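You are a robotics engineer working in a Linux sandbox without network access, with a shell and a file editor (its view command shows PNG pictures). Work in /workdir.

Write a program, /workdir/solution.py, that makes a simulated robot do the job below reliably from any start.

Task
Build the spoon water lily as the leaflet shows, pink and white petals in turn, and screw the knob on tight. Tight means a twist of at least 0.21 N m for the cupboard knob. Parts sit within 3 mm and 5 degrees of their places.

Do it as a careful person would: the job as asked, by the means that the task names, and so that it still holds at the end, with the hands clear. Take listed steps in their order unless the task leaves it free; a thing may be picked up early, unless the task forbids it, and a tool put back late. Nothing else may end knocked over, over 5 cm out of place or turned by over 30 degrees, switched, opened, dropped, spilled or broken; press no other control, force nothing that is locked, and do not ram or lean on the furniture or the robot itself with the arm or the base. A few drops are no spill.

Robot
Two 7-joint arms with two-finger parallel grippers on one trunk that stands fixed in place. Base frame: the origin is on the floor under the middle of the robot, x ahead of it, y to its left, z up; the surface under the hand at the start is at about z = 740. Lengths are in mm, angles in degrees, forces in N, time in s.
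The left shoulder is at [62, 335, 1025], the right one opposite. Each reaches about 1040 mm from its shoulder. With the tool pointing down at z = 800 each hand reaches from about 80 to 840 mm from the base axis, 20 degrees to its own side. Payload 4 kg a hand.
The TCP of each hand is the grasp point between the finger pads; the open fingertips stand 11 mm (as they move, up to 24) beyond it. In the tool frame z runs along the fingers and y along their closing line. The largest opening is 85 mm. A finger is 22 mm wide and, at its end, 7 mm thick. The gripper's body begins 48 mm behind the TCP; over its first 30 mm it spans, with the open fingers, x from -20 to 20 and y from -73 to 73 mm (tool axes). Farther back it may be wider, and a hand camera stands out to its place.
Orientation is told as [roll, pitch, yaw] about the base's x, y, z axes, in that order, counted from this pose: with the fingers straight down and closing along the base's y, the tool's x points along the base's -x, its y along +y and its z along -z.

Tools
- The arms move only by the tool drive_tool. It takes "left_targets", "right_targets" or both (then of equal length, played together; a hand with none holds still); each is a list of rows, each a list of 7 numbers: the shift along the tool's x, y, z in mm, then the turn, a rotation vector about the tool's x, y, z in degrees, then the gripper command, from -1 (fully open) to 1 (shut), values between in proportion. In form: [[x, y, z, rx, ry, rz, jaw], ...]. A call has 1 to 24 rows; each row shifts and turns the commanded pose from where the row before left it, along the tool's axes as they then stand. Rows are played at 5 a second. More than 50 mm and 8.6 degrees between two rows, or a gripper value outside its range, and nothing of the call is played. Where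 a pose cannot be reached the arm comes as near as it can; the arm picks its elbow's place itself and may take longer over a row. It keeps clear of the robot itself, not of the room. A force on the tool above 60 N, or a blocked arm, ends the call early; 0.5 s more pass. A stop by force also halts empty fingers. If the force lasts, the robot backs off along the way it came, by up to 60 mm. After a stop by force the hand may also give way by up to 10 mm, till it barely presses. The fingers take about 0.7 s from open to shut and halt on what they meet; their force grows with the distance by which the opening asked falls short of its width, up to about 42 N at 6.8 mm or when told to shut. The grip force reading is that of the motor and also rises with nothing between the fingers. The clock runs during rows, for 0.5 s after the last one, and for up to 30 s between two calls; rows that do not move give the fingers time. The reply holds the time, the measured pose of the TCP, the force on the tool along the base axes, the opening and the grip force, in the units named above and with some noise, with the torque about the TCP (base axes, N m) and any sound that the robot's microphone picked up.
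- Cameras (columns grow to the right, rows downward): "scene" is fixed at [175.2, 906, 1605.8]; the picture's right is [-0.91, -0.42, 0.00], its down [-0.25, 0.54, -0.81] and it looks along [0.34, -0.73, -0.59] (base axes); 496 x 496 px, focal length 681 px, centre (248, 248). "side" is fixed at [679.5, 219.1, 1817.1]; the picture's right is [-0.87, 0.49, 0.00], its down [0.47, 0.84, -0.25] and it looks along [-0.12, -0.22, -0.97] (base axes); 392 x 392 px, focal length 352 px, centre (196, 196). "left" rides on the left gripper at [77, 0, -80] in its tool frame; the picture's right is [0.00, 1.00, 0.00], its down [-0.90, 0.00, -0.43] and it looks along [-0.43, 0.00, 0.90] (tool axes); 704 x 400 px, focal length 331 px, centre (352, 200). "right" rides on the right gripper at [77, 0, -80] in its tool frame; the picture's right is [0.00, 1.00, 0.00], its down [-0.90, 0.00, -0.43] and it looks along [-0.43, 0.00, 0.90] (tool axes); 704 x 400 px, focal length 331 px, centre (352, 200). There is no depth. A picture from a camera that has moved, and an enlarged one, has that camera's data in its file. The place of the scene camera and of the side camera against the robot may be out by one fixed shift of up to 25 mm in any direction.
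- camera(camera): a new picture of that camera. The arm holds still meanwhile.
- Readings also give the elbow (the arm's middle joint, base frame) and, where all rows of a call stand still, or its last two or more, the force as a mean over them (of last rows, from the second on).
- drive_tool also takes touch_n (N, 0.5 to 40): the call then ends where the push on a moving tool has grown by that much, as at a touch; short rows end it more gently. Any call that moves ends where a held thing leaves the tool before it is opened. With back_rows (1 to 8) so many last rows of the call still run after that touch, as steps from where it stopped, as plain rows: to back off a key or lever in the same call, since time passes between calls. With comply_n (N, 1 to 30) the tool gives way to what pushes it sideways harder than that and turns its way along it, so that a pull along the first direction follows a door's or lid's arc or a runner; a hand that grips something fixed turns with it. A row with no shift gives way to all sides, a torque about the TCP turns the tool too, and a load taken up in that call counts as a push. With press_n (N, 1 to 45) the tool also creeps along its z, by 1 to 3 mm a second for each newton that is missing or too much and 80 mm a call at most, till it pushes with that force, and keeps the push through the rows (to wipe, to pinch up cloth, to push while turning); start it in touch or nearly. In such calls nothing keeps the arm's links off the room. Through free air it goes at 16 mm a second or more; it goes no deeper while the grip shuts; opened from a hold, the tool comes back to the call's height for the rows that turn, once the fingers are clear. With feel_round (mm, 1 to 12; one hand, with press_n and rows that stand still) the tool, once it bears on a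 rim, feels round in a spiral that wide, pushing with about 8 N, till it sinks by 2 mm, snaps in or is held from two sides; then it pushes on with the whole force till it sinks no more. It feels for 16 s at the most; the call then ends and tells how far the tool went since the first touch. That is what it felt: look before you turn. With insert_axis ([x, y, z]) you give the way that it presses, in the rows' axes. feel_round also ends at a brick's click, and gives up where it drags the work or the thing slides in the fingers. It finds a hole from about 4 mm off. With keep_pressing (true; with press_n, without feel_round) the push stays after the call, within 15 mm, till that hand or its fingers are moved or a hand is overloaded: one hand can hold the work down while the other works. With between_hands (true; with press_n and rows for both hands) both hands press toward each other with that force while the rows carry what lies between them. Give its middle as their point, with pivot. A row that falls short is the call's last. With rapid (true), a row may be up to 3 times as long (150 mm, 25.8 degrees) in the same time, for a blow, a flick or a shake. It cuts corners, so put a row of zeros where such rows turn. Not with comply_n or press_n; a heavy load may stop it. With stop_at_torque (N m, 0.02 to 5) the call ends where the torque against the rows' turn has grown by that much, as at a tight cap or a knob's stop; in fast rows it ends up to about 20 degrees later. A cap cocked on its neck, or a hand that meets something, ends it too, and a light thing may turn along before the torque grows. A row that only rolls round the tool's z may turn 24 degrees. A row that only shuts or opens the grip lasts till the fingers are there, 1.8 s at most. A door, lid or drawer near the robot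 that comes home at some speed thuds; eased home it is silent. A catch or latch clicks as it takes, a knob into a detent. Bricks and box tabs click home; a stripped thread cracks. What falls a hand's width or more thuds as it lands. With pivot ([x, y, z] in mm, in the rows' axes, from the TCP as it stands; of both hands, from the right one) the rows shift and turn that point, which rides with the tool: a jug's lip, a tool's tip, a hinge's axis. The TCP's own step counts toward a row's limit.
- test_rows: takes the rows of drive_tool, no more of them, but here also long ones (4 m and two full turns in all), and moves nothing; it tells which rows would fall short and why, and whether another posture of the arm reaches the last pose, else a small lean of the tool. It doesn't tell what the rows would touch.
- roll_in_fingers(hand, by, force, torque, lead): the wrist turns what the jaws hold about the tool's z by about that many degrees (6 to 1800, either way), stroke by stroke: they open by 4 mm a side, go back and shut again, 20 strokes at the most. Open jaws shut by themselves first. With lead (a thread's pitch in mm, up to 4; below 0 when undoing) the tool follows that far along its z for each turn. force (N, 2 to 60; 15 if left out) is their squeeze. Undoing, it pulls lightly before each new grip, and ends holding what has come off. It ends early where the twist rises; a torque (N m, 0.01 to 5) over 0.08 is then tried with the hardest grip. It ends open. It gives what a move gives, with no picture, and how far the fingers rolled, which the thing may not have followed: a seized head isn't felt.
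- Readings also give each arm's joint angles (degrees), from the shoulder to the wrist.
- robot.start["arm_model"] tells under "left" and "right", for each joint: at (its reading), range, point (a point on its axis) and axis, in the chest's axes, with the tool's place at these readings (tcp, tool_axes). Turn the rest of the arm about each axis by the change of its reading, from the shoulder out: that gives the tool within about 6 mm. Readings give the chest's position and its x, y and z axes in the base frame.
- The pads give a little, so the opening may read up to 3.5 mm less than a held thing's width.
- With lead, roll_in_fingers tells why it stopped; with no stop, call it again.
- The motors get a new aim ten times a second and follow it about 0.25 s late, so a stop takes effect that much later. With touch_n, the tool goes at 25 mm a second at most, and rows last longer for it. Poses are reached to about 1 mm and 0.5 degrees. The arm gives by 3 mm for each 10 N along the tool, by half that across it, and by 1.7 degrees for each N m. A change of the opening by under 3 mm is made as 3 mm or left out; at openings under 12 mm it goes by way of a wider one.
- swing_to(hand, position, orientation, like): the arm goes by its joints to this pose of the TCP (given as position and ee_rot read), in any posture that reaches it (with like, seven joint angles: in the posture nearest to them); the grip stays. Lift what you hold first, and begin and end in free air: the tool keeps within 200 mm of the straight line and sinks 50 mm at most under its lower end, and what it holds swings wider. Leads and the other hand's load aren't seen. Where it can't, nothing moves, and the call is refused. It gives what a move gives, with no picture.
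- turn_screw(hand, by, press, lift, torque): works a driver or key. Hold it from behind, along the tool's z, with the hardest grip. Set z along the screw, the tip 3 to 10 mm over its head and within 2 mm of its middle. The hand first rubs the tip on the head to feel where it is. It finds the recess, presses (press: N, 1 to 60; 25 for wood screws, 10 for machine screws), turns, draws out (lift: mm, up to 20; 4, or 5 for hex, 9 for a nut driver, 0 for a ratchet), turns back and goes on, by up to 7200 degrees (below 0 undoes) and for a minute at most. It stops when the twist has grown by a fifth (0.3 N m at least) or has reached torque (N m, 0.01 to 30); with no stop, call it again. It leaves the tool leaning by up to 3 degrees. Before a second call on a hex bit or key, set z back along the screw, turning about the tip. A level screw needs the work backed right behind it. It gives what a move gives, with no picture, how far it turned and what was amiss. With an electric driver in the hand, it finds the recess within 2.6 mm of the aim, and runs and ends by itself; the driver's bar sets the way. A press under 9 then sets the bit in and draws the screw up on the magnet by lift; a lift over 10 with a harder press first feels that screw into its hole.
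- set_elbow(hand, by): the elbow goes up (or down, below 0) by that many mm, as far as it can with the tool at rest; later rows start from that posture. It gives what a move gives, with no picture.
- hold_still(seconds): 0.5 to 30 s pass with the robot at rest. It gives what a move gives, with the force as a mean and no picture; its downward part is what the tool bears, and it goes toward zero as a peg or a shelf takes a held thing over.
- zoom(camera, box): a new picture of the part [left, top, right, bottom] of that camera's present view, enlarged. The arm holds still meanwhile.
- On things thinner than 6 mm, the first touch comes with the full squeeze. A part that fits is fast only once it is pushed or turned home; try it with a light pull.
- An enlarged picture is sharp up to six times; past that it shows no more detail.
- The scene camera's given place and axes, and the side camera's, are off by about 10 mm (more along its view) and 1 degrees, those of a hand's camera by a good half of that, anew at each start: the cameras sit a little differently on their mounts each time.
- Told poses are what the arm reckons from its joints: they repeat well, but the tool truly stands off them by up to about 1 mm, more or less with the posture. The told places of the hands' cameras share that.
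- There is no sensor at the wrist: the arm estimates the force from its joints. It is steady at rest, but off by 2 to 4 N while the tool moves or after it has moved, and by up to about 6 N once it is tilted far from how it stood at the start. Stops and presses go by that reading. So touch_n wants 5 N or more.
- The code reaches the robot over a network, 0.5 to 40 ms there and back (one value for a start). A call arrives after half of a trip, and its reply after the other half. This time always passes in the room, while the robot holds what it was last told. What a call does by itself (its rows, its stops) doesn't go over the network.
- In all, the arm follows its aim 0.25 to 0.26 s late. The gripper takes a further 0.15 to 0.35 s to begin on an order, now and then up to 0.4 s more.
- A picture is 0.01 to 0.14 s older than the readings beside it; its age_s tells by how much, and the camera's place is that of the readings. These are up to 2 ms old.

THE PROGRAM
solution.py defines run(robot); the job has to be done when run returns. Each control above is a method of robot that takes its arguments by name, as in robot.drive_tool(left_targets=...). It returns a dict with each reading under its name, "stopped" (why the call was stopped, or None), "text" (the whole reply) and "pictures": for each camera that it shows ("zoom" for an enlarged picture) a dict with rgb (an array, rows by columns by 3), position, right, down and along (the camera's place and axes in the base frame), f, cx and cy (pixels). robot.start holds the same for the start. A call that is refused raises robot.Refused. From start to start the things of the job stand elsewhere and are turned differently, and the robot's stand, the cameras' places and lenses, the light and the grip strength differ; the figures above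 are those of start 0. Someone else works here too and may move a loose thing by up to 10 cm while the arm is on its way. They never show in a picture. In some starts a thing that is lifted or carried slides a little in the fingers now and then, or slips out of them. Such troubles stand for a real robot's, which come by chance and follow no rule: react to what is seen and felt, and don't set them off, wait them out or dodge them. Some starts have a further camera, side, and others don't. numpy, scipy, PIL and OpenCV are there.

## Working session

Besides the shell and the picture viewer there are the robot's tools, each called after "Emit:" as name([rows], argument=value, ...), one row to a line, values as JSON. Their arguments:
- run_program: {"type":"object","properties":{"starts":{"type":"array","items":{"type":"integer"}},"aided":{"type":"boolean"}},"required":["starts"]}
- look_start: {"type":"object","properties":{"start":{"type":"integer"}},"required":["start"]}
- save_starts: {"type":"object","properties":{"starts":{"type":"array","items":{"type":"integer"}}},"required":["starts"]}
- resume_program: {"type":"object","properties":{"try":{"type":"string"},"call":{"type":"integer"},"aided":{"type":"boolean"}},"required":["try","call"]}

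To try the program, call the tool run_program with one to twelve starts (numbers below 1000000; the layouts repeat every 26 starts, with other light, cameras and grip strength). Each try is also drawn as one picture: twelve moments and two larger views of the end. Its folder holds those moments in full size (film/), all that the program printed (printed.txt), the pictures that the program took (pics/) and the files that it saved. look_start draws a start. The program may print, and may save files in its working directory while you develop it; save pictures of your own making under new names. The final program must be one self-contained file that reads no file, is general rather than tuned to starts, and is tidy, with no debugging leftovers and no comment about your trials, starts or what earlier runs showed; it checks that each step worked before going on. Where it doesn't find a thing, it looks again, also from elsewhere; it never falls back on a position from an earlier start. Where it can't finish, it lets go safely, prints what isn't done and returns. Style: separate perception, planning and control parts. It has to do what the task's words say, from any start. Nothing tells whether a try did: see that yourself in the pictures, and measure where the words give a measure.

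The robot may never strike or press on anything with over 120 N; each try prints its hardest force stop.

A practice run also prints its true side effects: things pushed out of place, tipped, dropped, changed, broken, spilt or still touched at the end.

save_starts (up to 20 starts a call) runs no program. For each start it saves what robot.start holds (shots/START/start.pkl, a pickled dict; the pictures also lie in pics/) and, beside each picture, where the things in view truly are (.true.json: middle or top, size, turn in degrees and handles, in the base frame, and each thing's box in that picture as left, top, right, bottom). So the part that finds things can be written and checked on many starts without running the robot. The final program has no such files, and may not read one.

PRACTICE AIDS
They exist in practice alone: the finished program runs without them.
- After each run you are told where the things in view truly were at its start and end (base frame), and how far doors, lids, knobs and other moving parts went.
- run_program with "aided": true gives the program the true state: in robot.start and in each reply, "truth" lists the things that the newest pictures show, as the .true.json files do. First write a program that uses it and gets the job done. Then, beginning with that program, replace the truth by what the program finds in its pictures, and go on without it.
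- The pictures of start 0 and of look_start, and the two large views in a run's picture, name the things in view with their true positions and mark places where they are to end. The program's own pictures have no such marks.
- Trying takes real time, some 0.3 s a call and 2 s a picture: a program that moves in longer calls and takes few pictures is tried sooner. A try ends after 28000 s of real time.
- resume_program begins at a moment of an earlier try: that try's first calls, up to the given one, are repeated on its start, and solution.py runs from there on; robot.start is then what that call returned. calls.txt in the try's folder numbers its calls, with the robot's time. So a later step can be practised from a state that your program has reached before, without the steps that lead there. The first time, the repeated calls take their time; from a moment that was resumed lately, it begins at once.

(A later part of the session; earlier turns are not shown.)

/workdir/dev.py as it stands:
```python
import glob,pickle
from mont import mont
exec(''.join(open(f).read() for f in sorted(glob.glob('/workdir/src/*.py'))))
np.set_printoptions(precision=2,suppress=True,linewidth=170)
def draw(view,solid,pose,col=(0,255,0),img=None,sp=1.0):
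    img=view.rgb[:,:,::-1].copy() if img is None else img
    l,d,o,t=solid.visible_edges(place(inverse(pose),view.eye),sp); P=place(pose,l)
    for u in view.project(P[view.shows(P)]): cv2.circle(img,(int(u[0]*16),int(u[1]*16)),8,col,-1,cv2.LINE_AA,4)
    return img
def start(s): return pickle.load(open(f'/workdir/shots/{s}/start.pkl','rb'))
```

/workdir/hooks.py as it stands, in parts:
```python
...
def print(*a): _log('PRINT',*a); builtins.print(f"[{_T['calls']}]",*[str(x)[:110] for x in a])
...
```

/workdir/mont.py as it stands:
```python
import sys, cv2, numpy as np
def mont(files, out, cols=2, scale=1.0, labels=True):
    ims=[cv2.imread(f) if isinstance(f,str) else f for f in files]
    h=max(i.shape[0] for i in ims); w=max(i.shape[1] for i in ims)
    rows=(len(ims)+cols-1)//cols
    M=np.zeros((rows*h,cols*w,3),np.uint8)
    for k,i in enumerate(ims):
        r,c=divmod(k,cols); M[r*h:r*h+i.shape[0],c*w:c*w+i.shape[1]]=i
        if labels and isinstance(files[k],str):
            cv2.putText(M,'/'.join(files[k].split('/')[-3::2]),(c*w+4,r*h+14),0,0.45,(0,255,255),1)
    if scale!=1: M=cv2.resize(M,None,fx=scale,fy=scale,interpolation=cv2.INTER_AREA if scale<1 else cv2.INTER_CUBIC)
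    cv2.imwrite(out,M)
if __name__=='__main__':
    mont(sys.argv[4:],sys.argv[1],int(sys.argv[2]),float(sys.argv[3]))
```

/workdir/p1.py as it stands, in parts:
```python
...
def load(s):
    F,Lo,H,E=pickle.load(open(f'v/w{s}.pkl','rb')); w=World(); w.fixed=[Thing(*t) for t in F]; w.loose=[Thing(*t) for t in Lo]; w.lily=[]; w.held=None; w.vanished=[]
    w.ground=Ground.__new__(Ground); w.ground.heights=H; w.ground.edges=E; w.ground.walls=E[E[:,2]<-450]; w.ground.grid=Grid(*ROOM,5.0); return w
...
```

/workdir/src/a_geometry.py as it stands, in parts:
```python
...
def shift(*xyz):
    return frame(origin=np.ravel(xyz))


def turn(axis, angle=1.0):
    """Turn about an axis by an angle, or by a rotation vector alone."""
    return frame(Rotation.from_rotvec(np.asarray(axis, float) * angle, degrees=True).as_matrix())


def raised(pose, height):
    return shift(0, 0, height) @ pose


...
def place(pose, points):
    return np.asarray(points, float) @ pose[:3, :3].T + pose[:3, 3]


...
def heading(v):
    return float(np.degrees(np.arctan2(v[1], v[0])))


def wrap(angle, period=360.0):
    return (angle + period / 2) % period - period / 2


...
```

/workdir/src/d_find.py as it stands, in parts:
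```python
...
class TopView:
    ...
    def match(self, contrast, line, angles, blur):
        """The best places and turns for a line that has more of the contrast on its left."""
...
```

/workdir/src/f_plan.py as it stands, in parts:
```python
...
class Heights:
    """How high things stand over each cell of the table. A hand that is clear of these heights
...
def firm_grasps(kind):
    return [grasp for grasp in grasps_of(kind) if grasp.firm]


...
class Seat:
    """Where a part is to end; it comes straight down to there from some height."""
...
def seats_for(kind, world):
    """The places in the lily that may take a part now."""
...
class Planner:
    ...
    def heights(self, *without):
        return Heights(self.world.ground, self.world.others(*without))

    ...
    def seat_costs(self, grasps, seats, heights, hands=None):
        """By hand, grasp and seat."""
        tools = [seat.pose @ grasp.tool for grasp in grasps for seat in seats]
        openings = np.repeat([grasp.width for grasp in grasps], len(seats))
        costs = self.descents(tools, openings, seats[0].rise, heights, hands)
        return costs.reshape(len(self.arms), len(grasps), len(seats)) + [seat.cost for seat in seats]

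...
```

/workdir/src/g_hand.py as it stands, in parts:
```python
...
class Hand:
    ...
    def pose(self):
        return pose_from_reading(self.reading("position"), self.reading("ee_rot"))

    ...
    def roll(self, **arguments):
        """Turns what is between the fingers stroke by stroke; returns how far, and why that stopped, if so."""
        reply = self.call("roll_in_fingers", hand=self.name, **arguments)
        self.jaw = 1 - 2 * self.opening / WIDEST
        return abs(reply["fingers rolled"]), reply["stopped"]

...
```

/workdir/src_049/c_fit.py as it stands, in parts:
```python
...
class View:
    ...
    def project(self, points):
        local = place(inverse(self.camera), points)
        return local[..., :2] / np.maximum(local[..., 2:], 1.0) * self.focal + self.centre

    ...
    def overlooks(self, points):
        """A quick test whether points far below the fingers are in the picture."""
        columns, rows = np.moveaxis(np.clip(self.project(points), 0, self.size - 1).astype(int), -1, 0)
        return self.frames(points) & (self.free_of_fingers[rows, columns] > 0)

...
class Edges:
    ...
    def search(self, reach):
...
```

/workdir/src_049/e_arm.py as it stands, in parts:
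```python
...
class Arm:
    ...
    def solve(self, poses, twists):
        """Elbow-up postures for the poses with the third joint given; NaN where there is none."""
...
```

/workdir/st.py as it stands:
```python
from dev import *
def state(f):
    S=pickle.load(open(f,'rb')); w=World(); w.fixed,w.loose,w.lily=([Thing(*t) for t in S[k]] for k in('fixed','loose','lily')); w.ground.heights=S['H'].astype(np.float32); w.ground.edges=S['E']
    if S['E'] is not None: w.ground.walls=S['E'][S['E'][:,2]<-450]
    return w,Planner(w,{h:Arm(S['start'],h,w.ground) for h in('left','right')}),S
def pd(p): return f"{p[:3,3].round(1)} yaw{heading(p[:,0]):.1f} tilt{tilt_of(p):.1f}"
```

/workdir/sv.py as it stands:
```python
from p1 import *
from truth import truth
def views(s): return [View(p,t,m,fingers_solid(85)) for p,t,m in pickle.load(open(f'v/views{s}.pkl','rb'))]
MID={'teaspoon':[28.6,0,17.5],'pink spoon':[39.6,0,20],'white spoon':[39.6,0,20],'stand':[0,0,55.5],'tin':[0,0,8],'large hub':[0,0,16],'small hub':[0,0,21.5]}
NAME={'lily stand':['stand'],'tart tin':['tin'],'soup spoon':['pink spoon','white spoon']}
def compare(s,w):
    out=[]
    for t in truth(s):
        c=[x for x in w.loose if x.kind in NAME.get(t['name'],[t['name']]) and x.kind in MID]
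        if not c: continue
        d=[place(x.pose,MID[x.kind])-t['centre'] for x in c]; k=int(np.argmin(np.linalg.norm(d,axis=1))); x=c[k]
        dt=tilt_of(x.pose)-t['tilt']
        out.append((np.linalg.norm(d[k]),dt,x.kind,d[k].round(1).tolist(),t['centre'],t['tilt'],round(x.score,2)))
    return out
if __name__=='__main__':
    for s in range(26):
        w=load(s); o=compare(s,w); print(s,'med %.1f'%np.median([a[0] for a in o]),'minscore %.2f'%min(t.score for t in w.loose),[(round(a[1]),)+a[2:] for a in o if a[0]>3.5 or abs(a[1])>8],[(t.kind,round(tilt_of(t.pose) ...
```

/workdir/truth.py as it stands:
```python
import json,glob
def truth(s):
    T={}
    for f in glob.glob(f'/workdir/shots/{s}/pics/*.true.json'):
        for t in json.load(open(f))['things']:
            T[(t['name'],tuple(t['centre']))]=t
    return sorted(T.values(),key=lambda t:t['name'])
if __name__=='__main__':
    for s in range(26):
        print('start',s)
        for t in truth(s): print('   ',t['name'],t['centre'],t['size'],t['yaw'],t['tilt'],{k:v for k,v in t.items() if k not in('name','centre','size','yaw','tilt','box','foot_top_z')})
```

View /workdir/v/m.png

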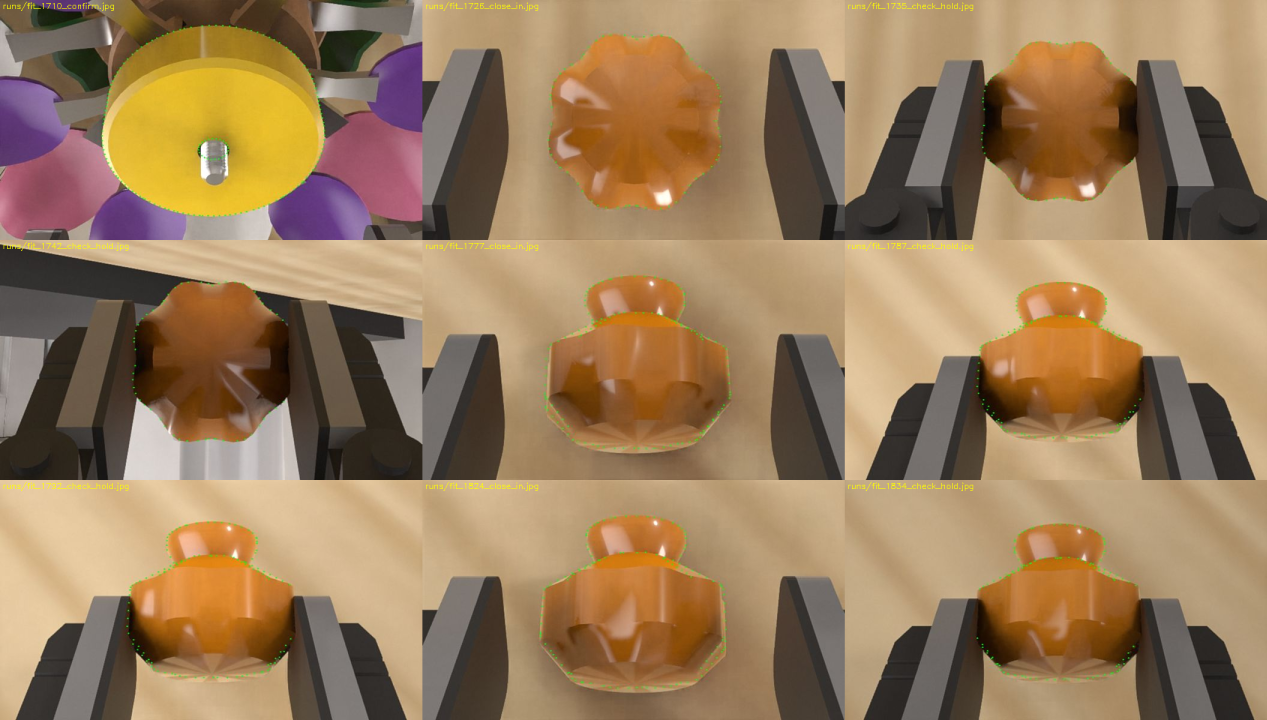

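```bash
cd /workdir; cat > z5.py <<'E'
from st import *
w,P,S=state('runs/051_start141/state_1710.pkl')
G=firm_grasps('knob'); seats=seats_for('knob',w); print(len(G),seats[0].rise,seats[0].pose[:3,3])
print(P.seat_costs(G,seats,P.heights()).min((1,2)))
for h,a in P.arms.items():
    print(h,a.low,a.high,a.links)
    for dz in (0,14,35):
        T=raised(seats[0].pose@G[0].tool,dz)
        old=a.low.copy(),a.high.copy(); a.low=a.low-100; a.high=a.high+100
        print(dz,T[:3,3]); print(a.solve(np.array([T]*7),np.array(a.ELBOW_TWISTS)).round(0)); a.low,a.high=old
        break
for h in P.arms:
    print(h); 
    for x in range(640,800,20):
        row=[]
        for y in range(-200,201,40):
            ss=[Seat(shift(x,y,849)@turn(Z,a),14.0) for a in range(0,360,90)]
            row.append(P.seat_costs(G[:1],ss,Heights(w.ground,[]),[h]).min())
        print(x,np.array(row).round(1))
E
python z5.py
```

```text
8 14.0 [724.9   37.31 850.35]
[inf inf]
left [-167.  -30. -167.   20. -167.   12. -170.] [167. 118. 167. 140. 167. 113. 170.] [420.79 314.45]
0 [724.9   37.31 883.99]
[[nan nan nan nan nan nan nan]
 [nan nan nan nan nan nan nan]
 [nan nan nan nan nan nan nan]
 [nan nan nan nan nan nan nan]
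 [nan nan nan nan nan nan nan]
 [nan nan nan nan nan nan nan]
 [nan nan nan nan nan nan nan]]
right [-167.  -30. -167.   20. -167.   12. -170.] [167. 118. 167. 140. 167. 113. 170.] [420.79 314.4 ]
0 [724.9   37.31 883.99]
[[nan nan nan nan nan nan nan]
 [nan nan nan nan nan nan nan]
 [nan nan nan nan nan nan nan]
 [nan nan nan nan nan nan nan]
 [nan nan nan nan nan nan nan]
 [nan nan nan nan nan nan nan]
 [nan nan nan nan nan nan nan]]
left
640 [inf inf inf inf 0.1 0.  0.  0.  0.  0.  0. ]
660 [inf inf inf inf inf 0.1 0.  0.  0.  0.  0. ]
680 [inf inf inf inf inf 1.6 0.  0.  0.  0.  0. ]
700 [inf inf inf inf inf inf 2.  0.1 0.  0.  0. ]
720 [inf inf inf inf inf inf inf inf 0.3 0.  0. ]
740 [inf inf inf inf inf inf inf inf inf 0.9 0.3]
760 [inf inf inf inf inf inf inf inf inf inf inf]
780 [inf inf inf inf inf inf inf inf inf inf inf]
right
640 [0.  0.  0.  0.  0.  0.  0.1 inf inf inf inf]
660 [0.  0.  0.  0.  0.  0.1 inf inf inf inf inf]
680 [0.  0.  0.  0.  0.  1.6 inf inf inf inf inf]
700 [0.  0.  0.  0.1 2.  inf inf inf inf inf inf]
720 [0.  0.  0.3 inf inf inf inf inf inf inf inf]
740 [0.3 0.9 inf inf inf inf inf inf inf inf inf]
760 [inf inf inf inf inf inf inf inf inf inf inf]
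780 [inf inf inf inf inf inf inf inf inf inf inf]
```

```bash
cd /workdir; awk -F'[][ ]' '($2>=868 && $2<=925)||($2>=987 && $2<=1009)||($2>=1446 && $2<=1470)' runs/051_start141/log.txt | cut -c1-210; python lg.py -b runs/051_start151 | cut -c1-190 | grep -v 'PRINT' | tail -22; python mont.py v/m.png 3 0.6 runs/051_start141/fit_08[7-9]* runs/051_start141/fit_091* runs/051_start141/fit_092*  runs/051_start141/fit_100* runs/051_start141/fit_146* runs/051_start151/fit_10[34]*
```

```text
[868 1198s]    confirm d=[ 0.42 -0.87 -1.47] r=[-0.3 -1.  -0.4] score 0.83 n184 
[868 1198s] TAKE left pink spoon [479.7 159.5 740.8] yaw44.6 tilt23.6 pitch-15 roll-0 w10 lean9 direct slot 6 cost 2.1
[880 1220s]    close_in d=[-0.75  0.84  1.  ] r=[ 0.2 -0.1  0.1] score 0.77 n266 
[888 1230s]    LOSE pink spoon [478.9 159.9 742. ] yaw44.7 tilt23.5 opening 18.2
[888 1230s] PRINT Trying again: the pink spoon is not between the fingers as it should be.
[888 1230s]    at left [ 15.  42.   0.  97. -10.  46. 128.] [497. 177. 792.] open 18.2
[906 1243s]    review +pink spoon [479.2 159.  741.3] yaw43.5 tilt24.5 s0.82
[906 1243s]    look_over [522. 202. 752.] []  
[906 1243s] TAKE left pink spoon [479.2 159.  741.3] yaw43.5 tilt24.5 pitch-15 roll-0 w10 lean11 direct slot 6 cost 3.1
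[916 1258s]    close_in d=[-1.47  1.7   0.92] r=[1.9 0.2 0.4] score 0.71 n265 
[922 1264s]    check_hold d=[ 1.11 -0.23 -0.39] r=[-1.9 -0.2 -0.5] score 0.79 n70 
[922 1264s]    take width 9.9  
[924 1266s]    call swing_to {} stopped: stopped (left hand): the held thing left the tool {'heard': 'thud'} [618.2, 98.1, 911.5] [0.2, 3.7, 0.8] 0.0 [-0.48, 0.11, 0.23]
[924 1273s] PRINT Trying again: a swing was stopped: stopped (left hand): the held thing left the tool; the commanded pose is now the measured one.
[924 1273s]    at left [19. 47. -0. 61. -7. 73. -1.] [618.  98. 912.] open 0.0
[987 1355s]    review +pink spoon [322.2  42.7 740.2] yaw-1.9 tilt22.9 s0.82; ~teaspoon d=[-3.89 -1.51 -1.65] r=[-0.6 -0.8  0.3]
[987 1355s]    look_over [445.  40. 777.] []  
[987 1355s] TAKE left pink spoon [322.2  42.7 740.2] yaw-1.9 tilt22.9 pitch-15 roll-0 w10 lean8 direct slot 6 cost 2.4
[999 1380s]    close_in d=[-1.48  0.89  1.93] r=[0.2 0.8 0.5] score 0.79 n260 
[1008 1391s]    LOSE pink spoon [321.6  43.6 742.6] yaw-1.4 tilt23.7 opening 18.2
[1008 1391s] PRINT Trying again: the pink spoon is not between the fingers as it should be.
[1008 1391s]    at left [ 41.  38.   1. 107.  -9.  42. 147.] [346.  42. 793.] open 18.2
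[1446 1976s]    confirm d=[ 0.09 -0.19 -1.08] r=[-0.1  0.1  0.1] score 0.82 n153 
[1446 1976s] TAKE left teaspoon [ 486.3 -149.6  741.1] yaw-0.2 tilt28.0 pitch-15 roll-0 w8 lean13 direct slot 4 cost 8.8
[1460 1998s]    close_in d=[-1.15  1.04  1.23] r=[-0.1  0.5  0.5] score 0.77 n198 
[1469 2009s]    LOSE teaspoon [ 485.8 -148.5  742.7] yaw0.3 tilt28.5 opening 15.8
[1469 2009s] PRINT Trying again: the teaspoon is not between the fingers as it should be.
[1469 2009s]    at left [ 42.  71.  -1.  32.  -8.  87. 138.] [ 506. -148.  791.] open 15.8
== runs/051_start151
  cal tilt3.4 False d=[0. 0. 0.] r=[0. 0. 0.] miss (3, (0.39)) 
     125 186s survey missing [] cpu85
365 r teaspoon (699,-208) t30 p-35 l7 CLEAR w28 sN c3.2
377 r teaspoon (699,-207) t29 p-35 l9 DRAG w0 sN c6.3
     395 616s push pull [-133.39 -26.53 0. ] 
412 r teaspoon (665,-212) t27 p-25 l4 CLEAR w28 sN c4.1
592 r white (516,287) t22 p5 l27 s1 c0.4
     615 875s REFUSED swing_to it found no way there; nothing moved from [ 49. 44.5 4.1 58.6 -22.1 49. -138.8] [517.6 270.9 992.1] {'position': array([591.09, 31.44, 985.29]), 'orientation':
721 l white (512,417) t23 p5 l28 s5 c0.4
     732 1020s LOSE white spoon [512.8 417.7 740.2] yaw10.4 tilt22.7 opening 18.7 close_in!.35
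1023 r teaspoon (787,-526) t28 p-0 l28 s4 c0.7 cl.79[-3.4,-2.8,3.8|-3.6,1.9,-1.2]
     1042 call drive_tool {} stopped: stopped in row 1 (right hand): the held thing left the tool {} [761.5, -526.2, 780.7] [2.3, -0.4, 1.5] 0.0 [0.29, 0.18, 0.05]
     1044 1415s LOSE teaspoon [ 788.3 -523. 745.1] yaw-172.8 tilt29.8 opening 15.8
1100 r teaspoon (604,-249) t168 p165 l3 RELAY w8 s3 c5.3
     1148 1551s review +teaspoon [503.7 132.2 760.6] yaw-134.7 tilt167.4 s0.83
1148 r teaspoon (789,-519) t31 p-10 l22 RELAY w8 s3 c3.1 ch.68[-0.1,1.3,-0.1|2.9,0.6,-2.0]
1199 r teaspoon (421,-43) t28 p5 l33 s4 c0.4 ch.80[-0.5,0.1,-0.1|-3.7,-0.0,-0.9] in[0.1,-0.3,-1.0] ok.81[0.9,-0.0,0.0|1.4]
1236 l teaspoon (503,132) t167 p-135 l58 RELAY w8 s3 c4.5
1372 r knob (420,-130) t0 p-0 l0 sN c0.0 UNFIRM ch.39[-0.1,0.2,-0.4|0.9,-0.8,-3.6]
1434 l knob (439,2) t0 p-0 l0 sN c0.3 in[0.6,0.8,-0.5]
     1512 2241s tighten 0.304 d=[ 0.92 -0.06 -0.68] r=[-0.1 -0.1 36.1] [ WARN:0@0.009] global loadsave.cpp:275 findDecoder imread_('runs/051_start141/fit_100*'): can't open/read file: check file path/integrity
Traceback (most recent call last):
  File "/workdir/mont.py", line 14, in <module>
    mont(sys.argv[4:],sys.argv[1],int(sys.argv[2]),float(sys.argv[3]))
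    ~~~~^^^^^^^^^^^^^^^^^^^^^^^^^^^^^^^^^^^^^^^^^^^^^^^^^^^^^^^^^^^^^^
  File "/workdir/mont.py", line 4, in mont
    h=max(i.shape[0] for i in ims); w=max(i.shape[1] for i in ims)
  File "/workdir/mont.py", line 4, in <genexpr>
    h=max(i.shape[0] for i in ims); w=max(i.shape[1] for i in ims)
          ^^^^^^^
AttributeError: 'NoneType' object has no attribute 'shape'
```

View /workdir/v/m.png

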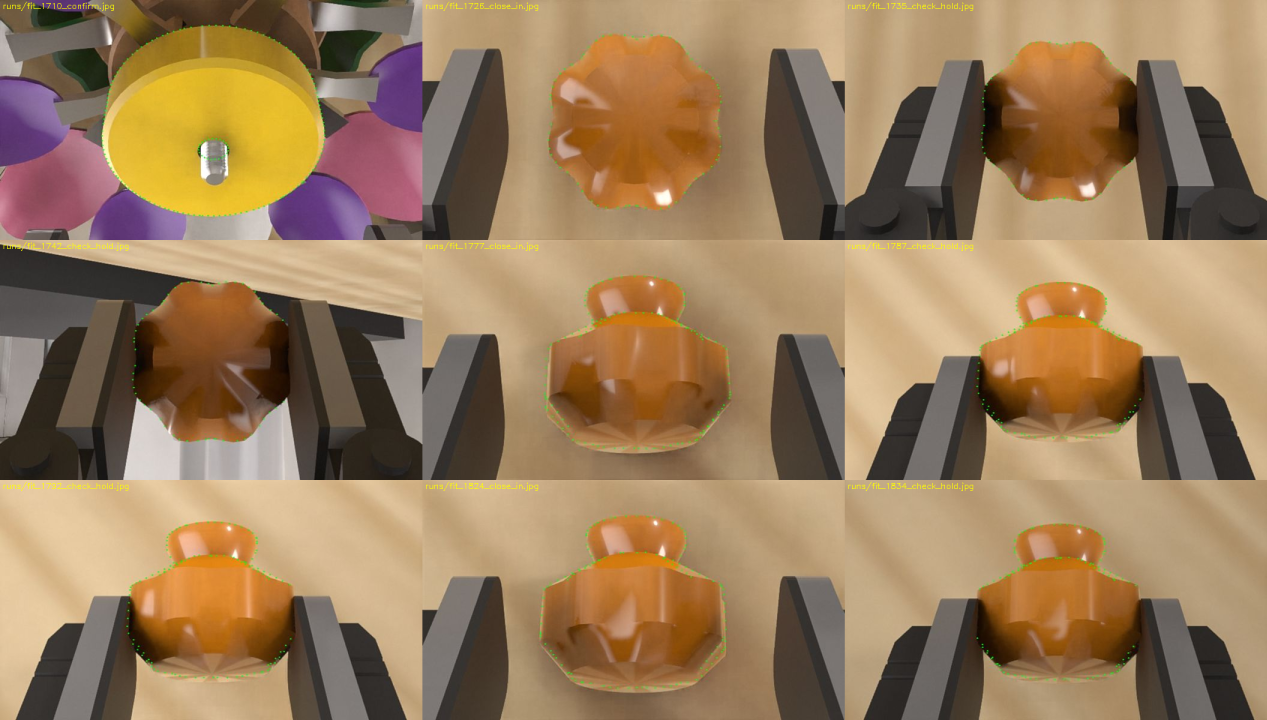

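```bash
cd /workdir; cat > z6.py <<'E'
import re,glob,numpy as np,collections
R=collections.defaultdict(list); fails=[]
for d in sorted(glob.glob('runs/04[3-9]_*')+glob.glob('runs/05*')):
    try: L=open(d+'/log.txt').read().split('\n')
    except: continue
    for i,l in enumerate(L):
        m=re.match(r'\[(\d+) \d+s\] TAKE (\w+) (\w+ spoon|teaspoon) \[(.*?)\] yaw(\S+) tilt(\S+) pitch(\S+) roll(\S+) w(\d+) lean(\d+)',l)
        if not m or int(m[9]) not in (8,10): continue
        z=float(m[4].split()[2]); t=np.radians(float(m[6]))
        if z>744 or not 18<float(m[6])<33: continue
        for k in range(i+1,min(i+5,len(L))):
            if 'TAKE' in L[k] or 'review ~'+m[3] in L[k]: break
            c=re.search(r'close_in d=\[(.*?)\]',L[k])
            if c:
                dd=np.array(c[1].split(),float); z2=z-np.sin(t)*dd[0]+np.cos(t)*dd[2]-740
                bad=any('not between' in x for x in L[k+1:k+5]) ; met=any('met something' in x for x in L[k+1:k+5])
                R[d[5:]+m[2][0]].append(z2); fails.append((z2,bad,met,float(m[7]))); break
for k,v in R.items(): print(k,len(v),'%.1f±%.1f'%(np.mean(v),np.std(v)),end=' | ')
F=np.array(fails); print()
for lo in np.arange(-3,6,0.5):
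    s=F[(F[:,0]>=lo)&(F[:,0]<lo+.5)]
    if len(s): print(lo,len(s),int(s[:,1].sum()),int(s[:,2].sum()),s[s[:,1]>0,3])
E
python z6.py
```

```text
043_start57l 11 0.5±0.9 | 043_start57r 8 0.7±0.7 | 043_start58l 11 -0.4±1.2 | 043_start58r 4 2.2±0.7 | 043_start60r 8 2.0±0.8 | 043_start60l 10 0.4±0.6 | 043_start61r 10 2.7±1.1 | 043_start61l 10 0.7±1.5 | 043_start63r 6 0.1±0.6 | 043_start63l 11 0.6±0.6 | 043_start65l 12 0.7±1.0 | 043_start65r 13 0.7±0.8 | 043_start66l 3 0.4±0.3 | 043_start66r 17 0.9±1.2 | 043_start68r 11 0.5±1.2 | 043_start68l 4 0.4±0.5 | 043_start69r 2 0.1±0.3 | 043_start69l 6 1.0±0.2 | 043_start73r 10 0.7±0.5 | 043_start73l 7 1.0±0.5 | 046_start11l 1 1.4±0.0 | 049_start57l 12 0.9±1.0 | 049_start57r 8 0.5±2.9 | 049_start60r 14 1.1±1.1 | 049_start60l 10 0.9±1.3 | 049_start65l 11 0.7±1.1 | 049_start65r 9 0.9±1.6 | 049_start67l 7 0.2±0.6 | 049_start67r 10 1.5±1.1 | 049_start69r 7 -0.1±0.8 | 049_start69l 12 0.8±0.9 | 049_start75l 12 0.7±0.6 | 049_start75r 5 0.9±0.1 | 051_start140r 11 1.2±1.3 | 051_start140l 7 1.1±0.6 | 051_start141l 19 1.1±0.9 | 051_start141r 4 1.0±0.6 | 051_start142l 4 1.5±0.4 | 051_start142r 10 1.0±0.9 | 051_start143l 19 1.3±0.8 | 051_start143r 8 1.3±0.8 | 051_start144l 3 0.4±0.2 | 051_start144r 14 0.4±1.9 | 051_start145l 9 0.3±0.6 | 051_start145r 8 1.3±1.1 | 051_start146r 11 1.4±0.5 | 051_start146l 4 1.0±1.5 | 051_start147r 4 1.3±0.8 | 051_start147l 13 1.4±0.8 | 051_start148r 8 1.2±0.6 | 051_start148l 9 0.1±0.6 | 051_start149r 7 1.2±0.6 | 051_start149l 12 0.9±0.7 | 051_start150r 11 1.3±1.5 | 051_start150l 6 0.4±0.5 | 051_start151r 13 1.0±1.4 | 051_start151l 4 1.2±0.7 | 
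-2.5 2 0 0 []
-2.0 2 0 0 []
-1.5 4 0 0 []
-1.0 12 0 0 []
-0.5 57 0 0 []
0.0 116 0 0 []
0.5 107 0 0 []
1.0 78 0 0 []
1.5 47 1 0 [10.]
2.0 37 1 0 [-15.]
2.5 25 2 1 [-15. -15.]
3.0 10 0 0 []
3.5 6 0 0 []
4.0 2 0 0 []
5.0 2 1 0 [-0.]
```

```bash
cd /workdir; awk -F'[][ ]' '($2>=626 && $2<=790)' runs/051_start141/log.txt | cut -c1-230 | grep -v "check_hold"; python mont.py v/m.png 2 0.9 runs/051_start141/fit_06[5-9]*  runs/051_start141/fit_07[4-8]*[em].jpg
```

```text
[626 876s]    REFUSED swing_to it found no way there; nothing moved from [ 20.6  16.8  -9.1 122.8  89.9  17.8  71.5] [553.3 157.5 962.2] {'position': array([620.45, 216.54, 975.  ]), 'orientation': array([-38.87,   2.23, 106.89]),
[627 876s]    call swing_to {} stopped: stopped (left hand): the held thing left the tool {'heard': 'thud, thud'} [561.0, 162.3, 965.5] [1.1, 1.6, -0.6] 0.0 [0.11, 0.12, -0.15]
[627 877s] PRINT Trying again: a swing was stopped: stopped (left hand): the held thing left the tool; the commanded pose is now the measured one.
[627 877s]    at left [ 20.  17.  -9. 120.  81.  19.  74.] [561. 162. 966.] open 0.0
[645 893s]    review +pink spoon [688.8 167.9 754.3] yaw164.2 tilt35.0 s0.83
[645 893s]    look_over [531. 159. 750.] []  
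[645 893s] TAKE left stand [723.9 136.4 741.7] yaw4.5 tilt0.2 pitch-10 roll0 w6 lean10 DRAG slot None cost 6.2
[652 912s]    measure_base d=[ 0.52 -0.17  0.18] r=[ 0.  -0.   0.1] score 0.82 n270 
[679 943s]    review -pink spoon [688.8 167.9 754.3] yaw164.2 tilt35.0; +pink spoon [694.5  81.8 754.3] yaw120.6 tilt33.7 s0.75
[679 943s]    look_over [725.  38. 754.] []  cpu5
[679 943s]    drag pull [  -0. -100.    0.] moved {'stand': array([-21.9, -86.9,   0. ]), 'long rack': array([0., 0., 0.])}  cpu6
[679 943s] TAKE left pink spoon [694.5  81.8 754.3] yaw120.6 tilt33.7 pitch5 roll-0 w10 lean39 CLEAR slot None cost 0.4
[692 972s]    close_in d=[ 0.11 -1.32  0.27] r=[-2.9  0.2 -0.4] score 0.81 n233 
[702 982s]    take width 9.9  
[712 999s]    let_go [479.8 159.9 742.6] yaw45.0 tilt25.1  
[729 1010s]    review +pink spoon [479.7 159.5 740.8] yaw44.6 tilt23.6 s0.81
[729 1010s]    look_over [523. 203. 751.] []  
[729 1010s] TAKE left pink spoon [326.8 150.1 740.2] yaw0.4 tilt22.9 pitch5 roll-0 w10 lean28 direct slot 2 cost 0.4
[739 1031s]    close_in d=[ 1.13 -0.47  0.53] r=[ 0.1 -1.2 -0.1] score 0.83 n400 
[746 1039s]    take width 9.9  
[751 1050s]    measure_base d=[ 0.83  1.11 -0.66] r=[-0.1  0.  -9.8] score 0.50 n280 
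[759 1058s]    measure_base d=[0.35 0.1  0.06] r=[-0. -0.  0.] score 0.56 n63 
[762 1061s]    call drive_tool {'touch_n': 7} stopped: stopped in row 4 (left hand): touch {} [711.3, 74.6, 827.0] [2.2, 2.2, 1.5] 9.9 [-0.28, 0.21, -0.01]
[767 1066s]    measure_base d=[ 0.09 -0.08  0.07] r=[-0.  -0.  -0.7] score 0.57 n62 
[774 1073s]    call drive_tool {'touch_n': 7} stopped: stopped in row 4 (left hand): touch {} [711.3, 74.9, 827.1] [2.1, 3.0, -0.2] 9.9 [-0.39, 0.26, 0.0]
[775 1074s]    call drive_tool {'press_n': 8, 'feel_round': 3} stopped: stopped in row 5 (left hand): it sank and bears again, or is held from two sides {'the left tool went since the first touch': [1.9, 1.7, -16.4]} [713.3, 76.6,
[775 1081s]    insert slot 2 lean 5 d=[ 0.64 -2.55 -0.84] r=[-0.2  0.4 -0.9] F=[1.0, 1.6, 2.2]  
[778 1084s]    let_go [717.   68.6 768.6] yaw109.8 tilt0.4  
[780 1085s]    confirm d=[ 0.96 -2.22 -0.43] r=[ 0.7 -0.1 -2.5] score 0.80 n199 
[780 1085s] TAKE left white spoon [570.3  14.9 740.2] yaw123.4 tilt21.0 pitch-15 roll-0 w10 lean6 direct slot 7 cost 2.0
```

View /workdir/v/m.png

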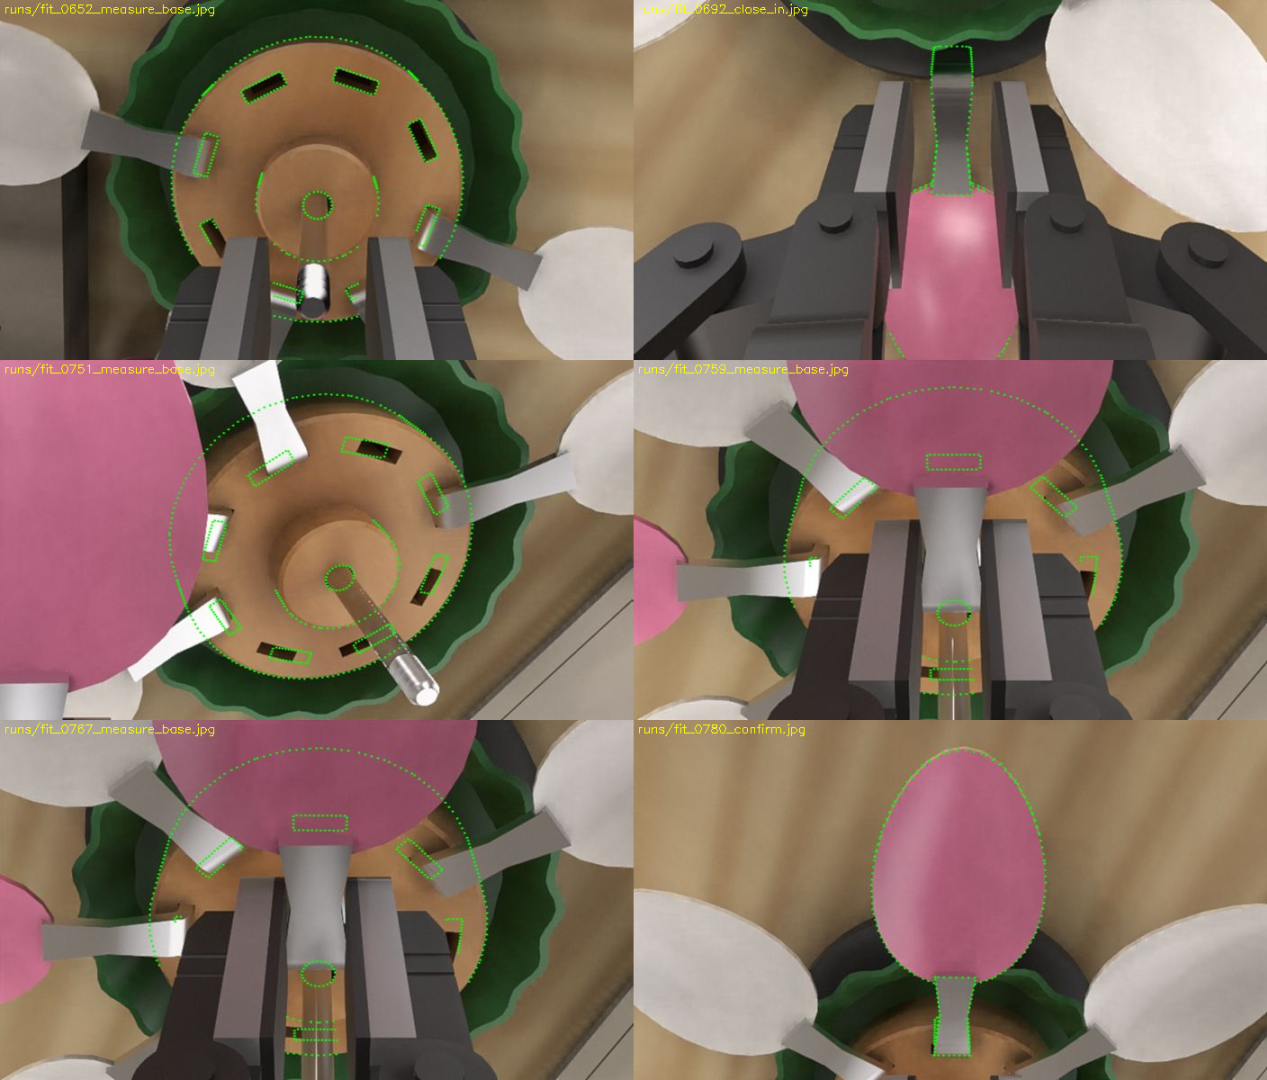

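```bash
cd /workdir; ls v | head -80 | tr '\n' ' '; ls runs | head -8 | tr '\n' ' '
```

```text
P.pkl P2.pkl R.pkl a.png a.txt b.png b.txt c.png c1.pkl c2.pkl cal.pkl cases.pkl hm.jpg kk.jpg m.jpg m.png m2.jpg p1a.txt p1b.txt pa.txt pb.txt soup.png soup.txt stuck11.pkl stuck13.pkl stuck17.pkl stuck21.pkl stuck5.pkl stuck6.pkl stuck8.pkl stuck9.pkl tea.png tea.txt top.png truth.txt views0.pkl views1.pkl views10.pkl views11.pkl views12.pkl views13.pkl views14.pkl views15.pkl views16.pkl views17.pkl views18.pkl views19.pkl views2.pkl views20.pkl views21.pkl views22.pkl views23.pkl views24.pkl views25.pkl views3.pkl views38.pkl views4.pkl views5.pkl views6.pkl views7.pkl views8.pkl views9.pkl w0.pkl w1.pkl w10.pkl w11.pkl w12.pkl w13.pkl w14.pkl w15.pkl w16.pkl w17.pkl w18.pkl w19.pkl w2.pkl w20.pkl w21.pkl w22.pkl w23.pkl w24.pkl 002_start1 004_start0 005_start0 006_start0 007_start0 008_start0 009_start0 010_start0 
```

```bash
cd /workdir; ls runs/00[1-5]*/pics/*.png | head -30 | tr '\n' ' '; ls runs/001* 2>/dev/null| head; python - <<'E'
from sv import *
import pickle
# rectify the leaflet from the sharp survey views
best=None
for s in (0,2,5,9):
    F,Lo,H,E=pickle.load(open(f'v/w{s}.pkl','rb')); L=F[0][1]
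    B=L@shift(0,0,9)@turn(Y,31)
    u,v=np.meshgrid(np.linspace(210,-210,1260),np.linspace(297,0,891))
    P=place(B,np.dstack([0*u,u,v]))
    for k,vw in enumerate(views(s)):
        c=vw.overlooks(P).mean()
        if best is None or c>best[0]: best=(c,s,k,vw,P)
print(best[:3]); vw,P=best[3:]; px=vw.project(P).astype(np.float32); cv2.imwrite('v/m.png',cv2.remap(vw.rgb[:,:,::-1],px[...,0],px[...,1],cv2.INTER_CUBIC))
E
```

```text
runs/002_start1/pics/000_left.png runs/002_start1/pics/000_right.png runs/002_start1/pics/000_scene.png runs/002_start1/pics/000_side.png runs/004_start0/pics/000_left.png runs/004_start0/pics/000_right.png runs/004_start0/pics/000_scene.png runs/004_start0/pics/000_side.png runs/004_start0/pics/001_zoom.png runs/005_start0/pics/000_left.png runs/005_start0/pics/000_right.png runs/005_start0/pics/000_scene.png runs/005_start0/pics/000_side.png runs/005_start0/pics/001_zoom.png runs/005_start0/pics/002_zoom.png runs/005_start0/pics/003_zoom.png runs/005_start0/pics/004_zoom.png runs/005_start0/pics/005_zoom.png runs/005_start0/pics/006_zoom.png runs/005_start0/pics/007_zoom.png runs/005_start0/pics/008_zoom.png runs/005_start0/pics/009_zoom.png runs/005_start0/pics/010_zoom.png (np.float64(0.5722854648780574), 0, 2)
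```

View /workdir/v/m.png

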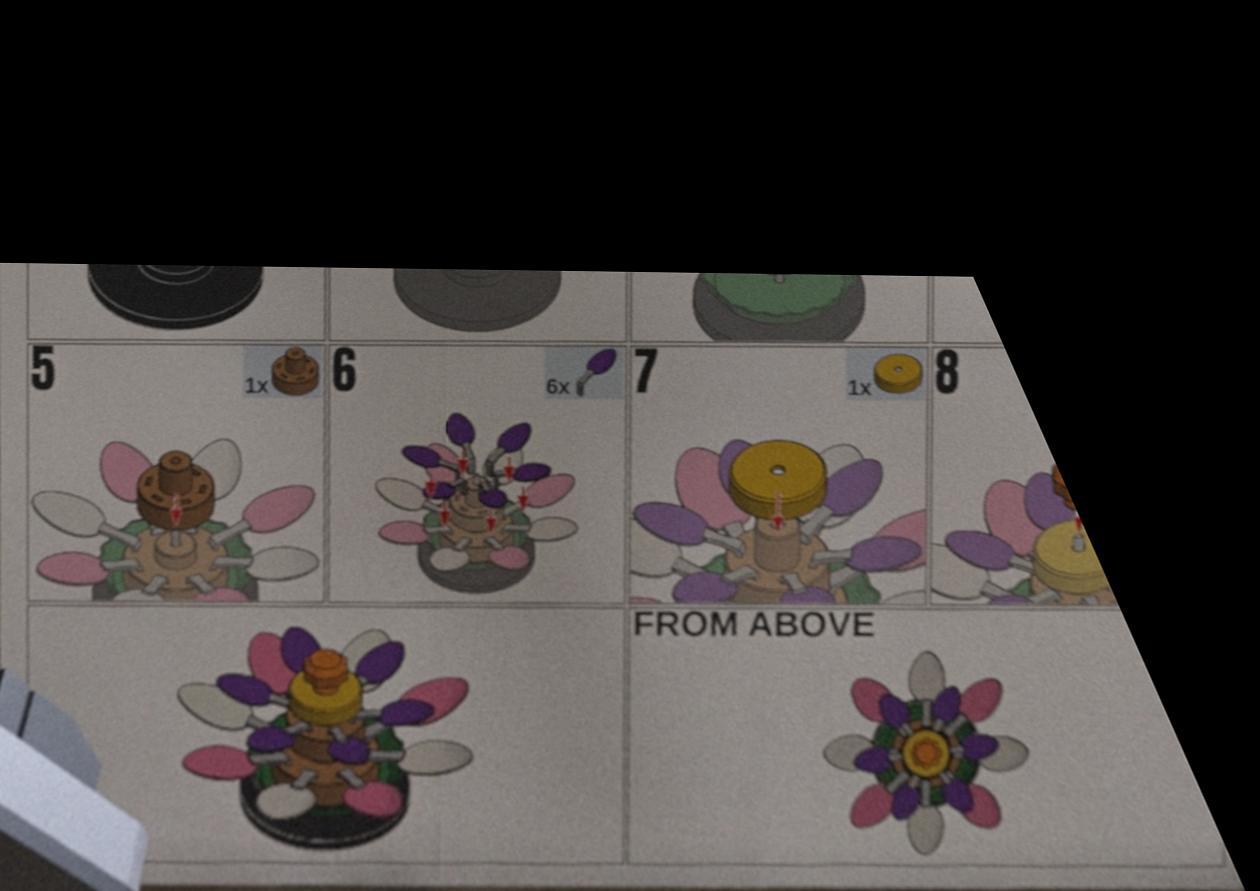

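```bash
cd /workdir; cat > z7.py <<'E'
from st import *
import os,sys
T={140:(74,-14),141:(-27,155),142:(-9,72),143:(-94,-5),144:(151,61),145:(159,62),146:(-89,105),147:(-167,57),148:(-51,144),149:(166,15),150:(-24,94),151:(43,126)}
for s,(tl,ts) in T.items():
    d=f'runs/051_start{s}'; out=[]
    for f in sorted(glob.glob(d+'/state_*.pkl')):
        S=pickle.load(open(f,'rb')); L={k:p for k,p,_ in S['lily']}
        if 'small hub' in L:
            a,b=heading(L['large hub'][:,0]),heading(L['small hub'][:,0]); n=len(S['lily'])
            o=(n,round(wrap(b-a,15),1))
            if not out or out[-1][0]!=n: out.append(o)
    print(s,[o[1] for o in out],'| truth-belief large %.1f small %.1f'%(wrap(tl-a,45),wrap(ts-b,60)),'true mis %.0f'%wrap(ts-tl,15))
E
python z7.py
```

```text
140 [0.4, 0.4, 2.2, 1.9, 1.5, 2.1, 2.5, 2.5, 2.5] | truth-belief large -0.4 small -0.9 true mis 2
141 [-0.2, -0.1, 0.0, -0.2, 0.6, 0.8, 2.3, 2.3] | truth-belief large 0.4 small 0.1 true mis 2
142 [6.9, 7.1, 6.5, 6.2, 6.7, 6.8, 6.4, 6.4, 6.4] | truth-belief large -2.6 small -3.0 true mis 6
143 [-0.3, -0.4, -0.3, -0.4, -1.0, -1.0, -1.1, -1.1, -1.1] | truth-belief large -0.8 small -0.7 true mis -1
144 [-0.1, -0.1, -0.2, -0.2, -0.0, -0.2, 0.0, 0.0, 0.0] | truth-belief large -0.1 small -0.1 true mis 0
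145 [6.4, 6.4, 7.2, -7.0, -6.8, -7.2, -7.5, -7.5, -7.5] | truth-belief large 1.2 small 1.6 true mis -7
146 [0.0, 0.3, 0.4, -0.1, 0.1, -0.3, -0.1, -0.1, -0.1] | truth-belief large 0.3 small -0.6 true mis -1
147 [0.1, 0.1, 0.3, -0.4, -0.8, -1.7, -1.7, -1.7, -1.7] | truth-belief large -0.9 small -0.2 true mis -1
148 [0.1, 0.0, 0.2, 0.2, 0.2, 0.5, 0.0, 0.0, 0.0] | truth-belief large -6.1 small -6.1 true mis 0
149 [0.4, 0.7, 0.3, -1.3, -1.4, -1.6, -1.7, -1.7, -1.7] | truth-belief large -0.6 small 0.1 true mis -1
150 [-0.0, 0.1, 1.2, 1.5, 1.9, 0.2, -1.7, -1.7, -1.7] | truth-belief large -0.9 small -1.2 true mis -2
151 [-7.1, -7.2, -7.2, -7.1, -7.5, 7.0, 7.2, 7.2, 7.2] | truth-belief large -0.6 small 0.2 true mis -7
```

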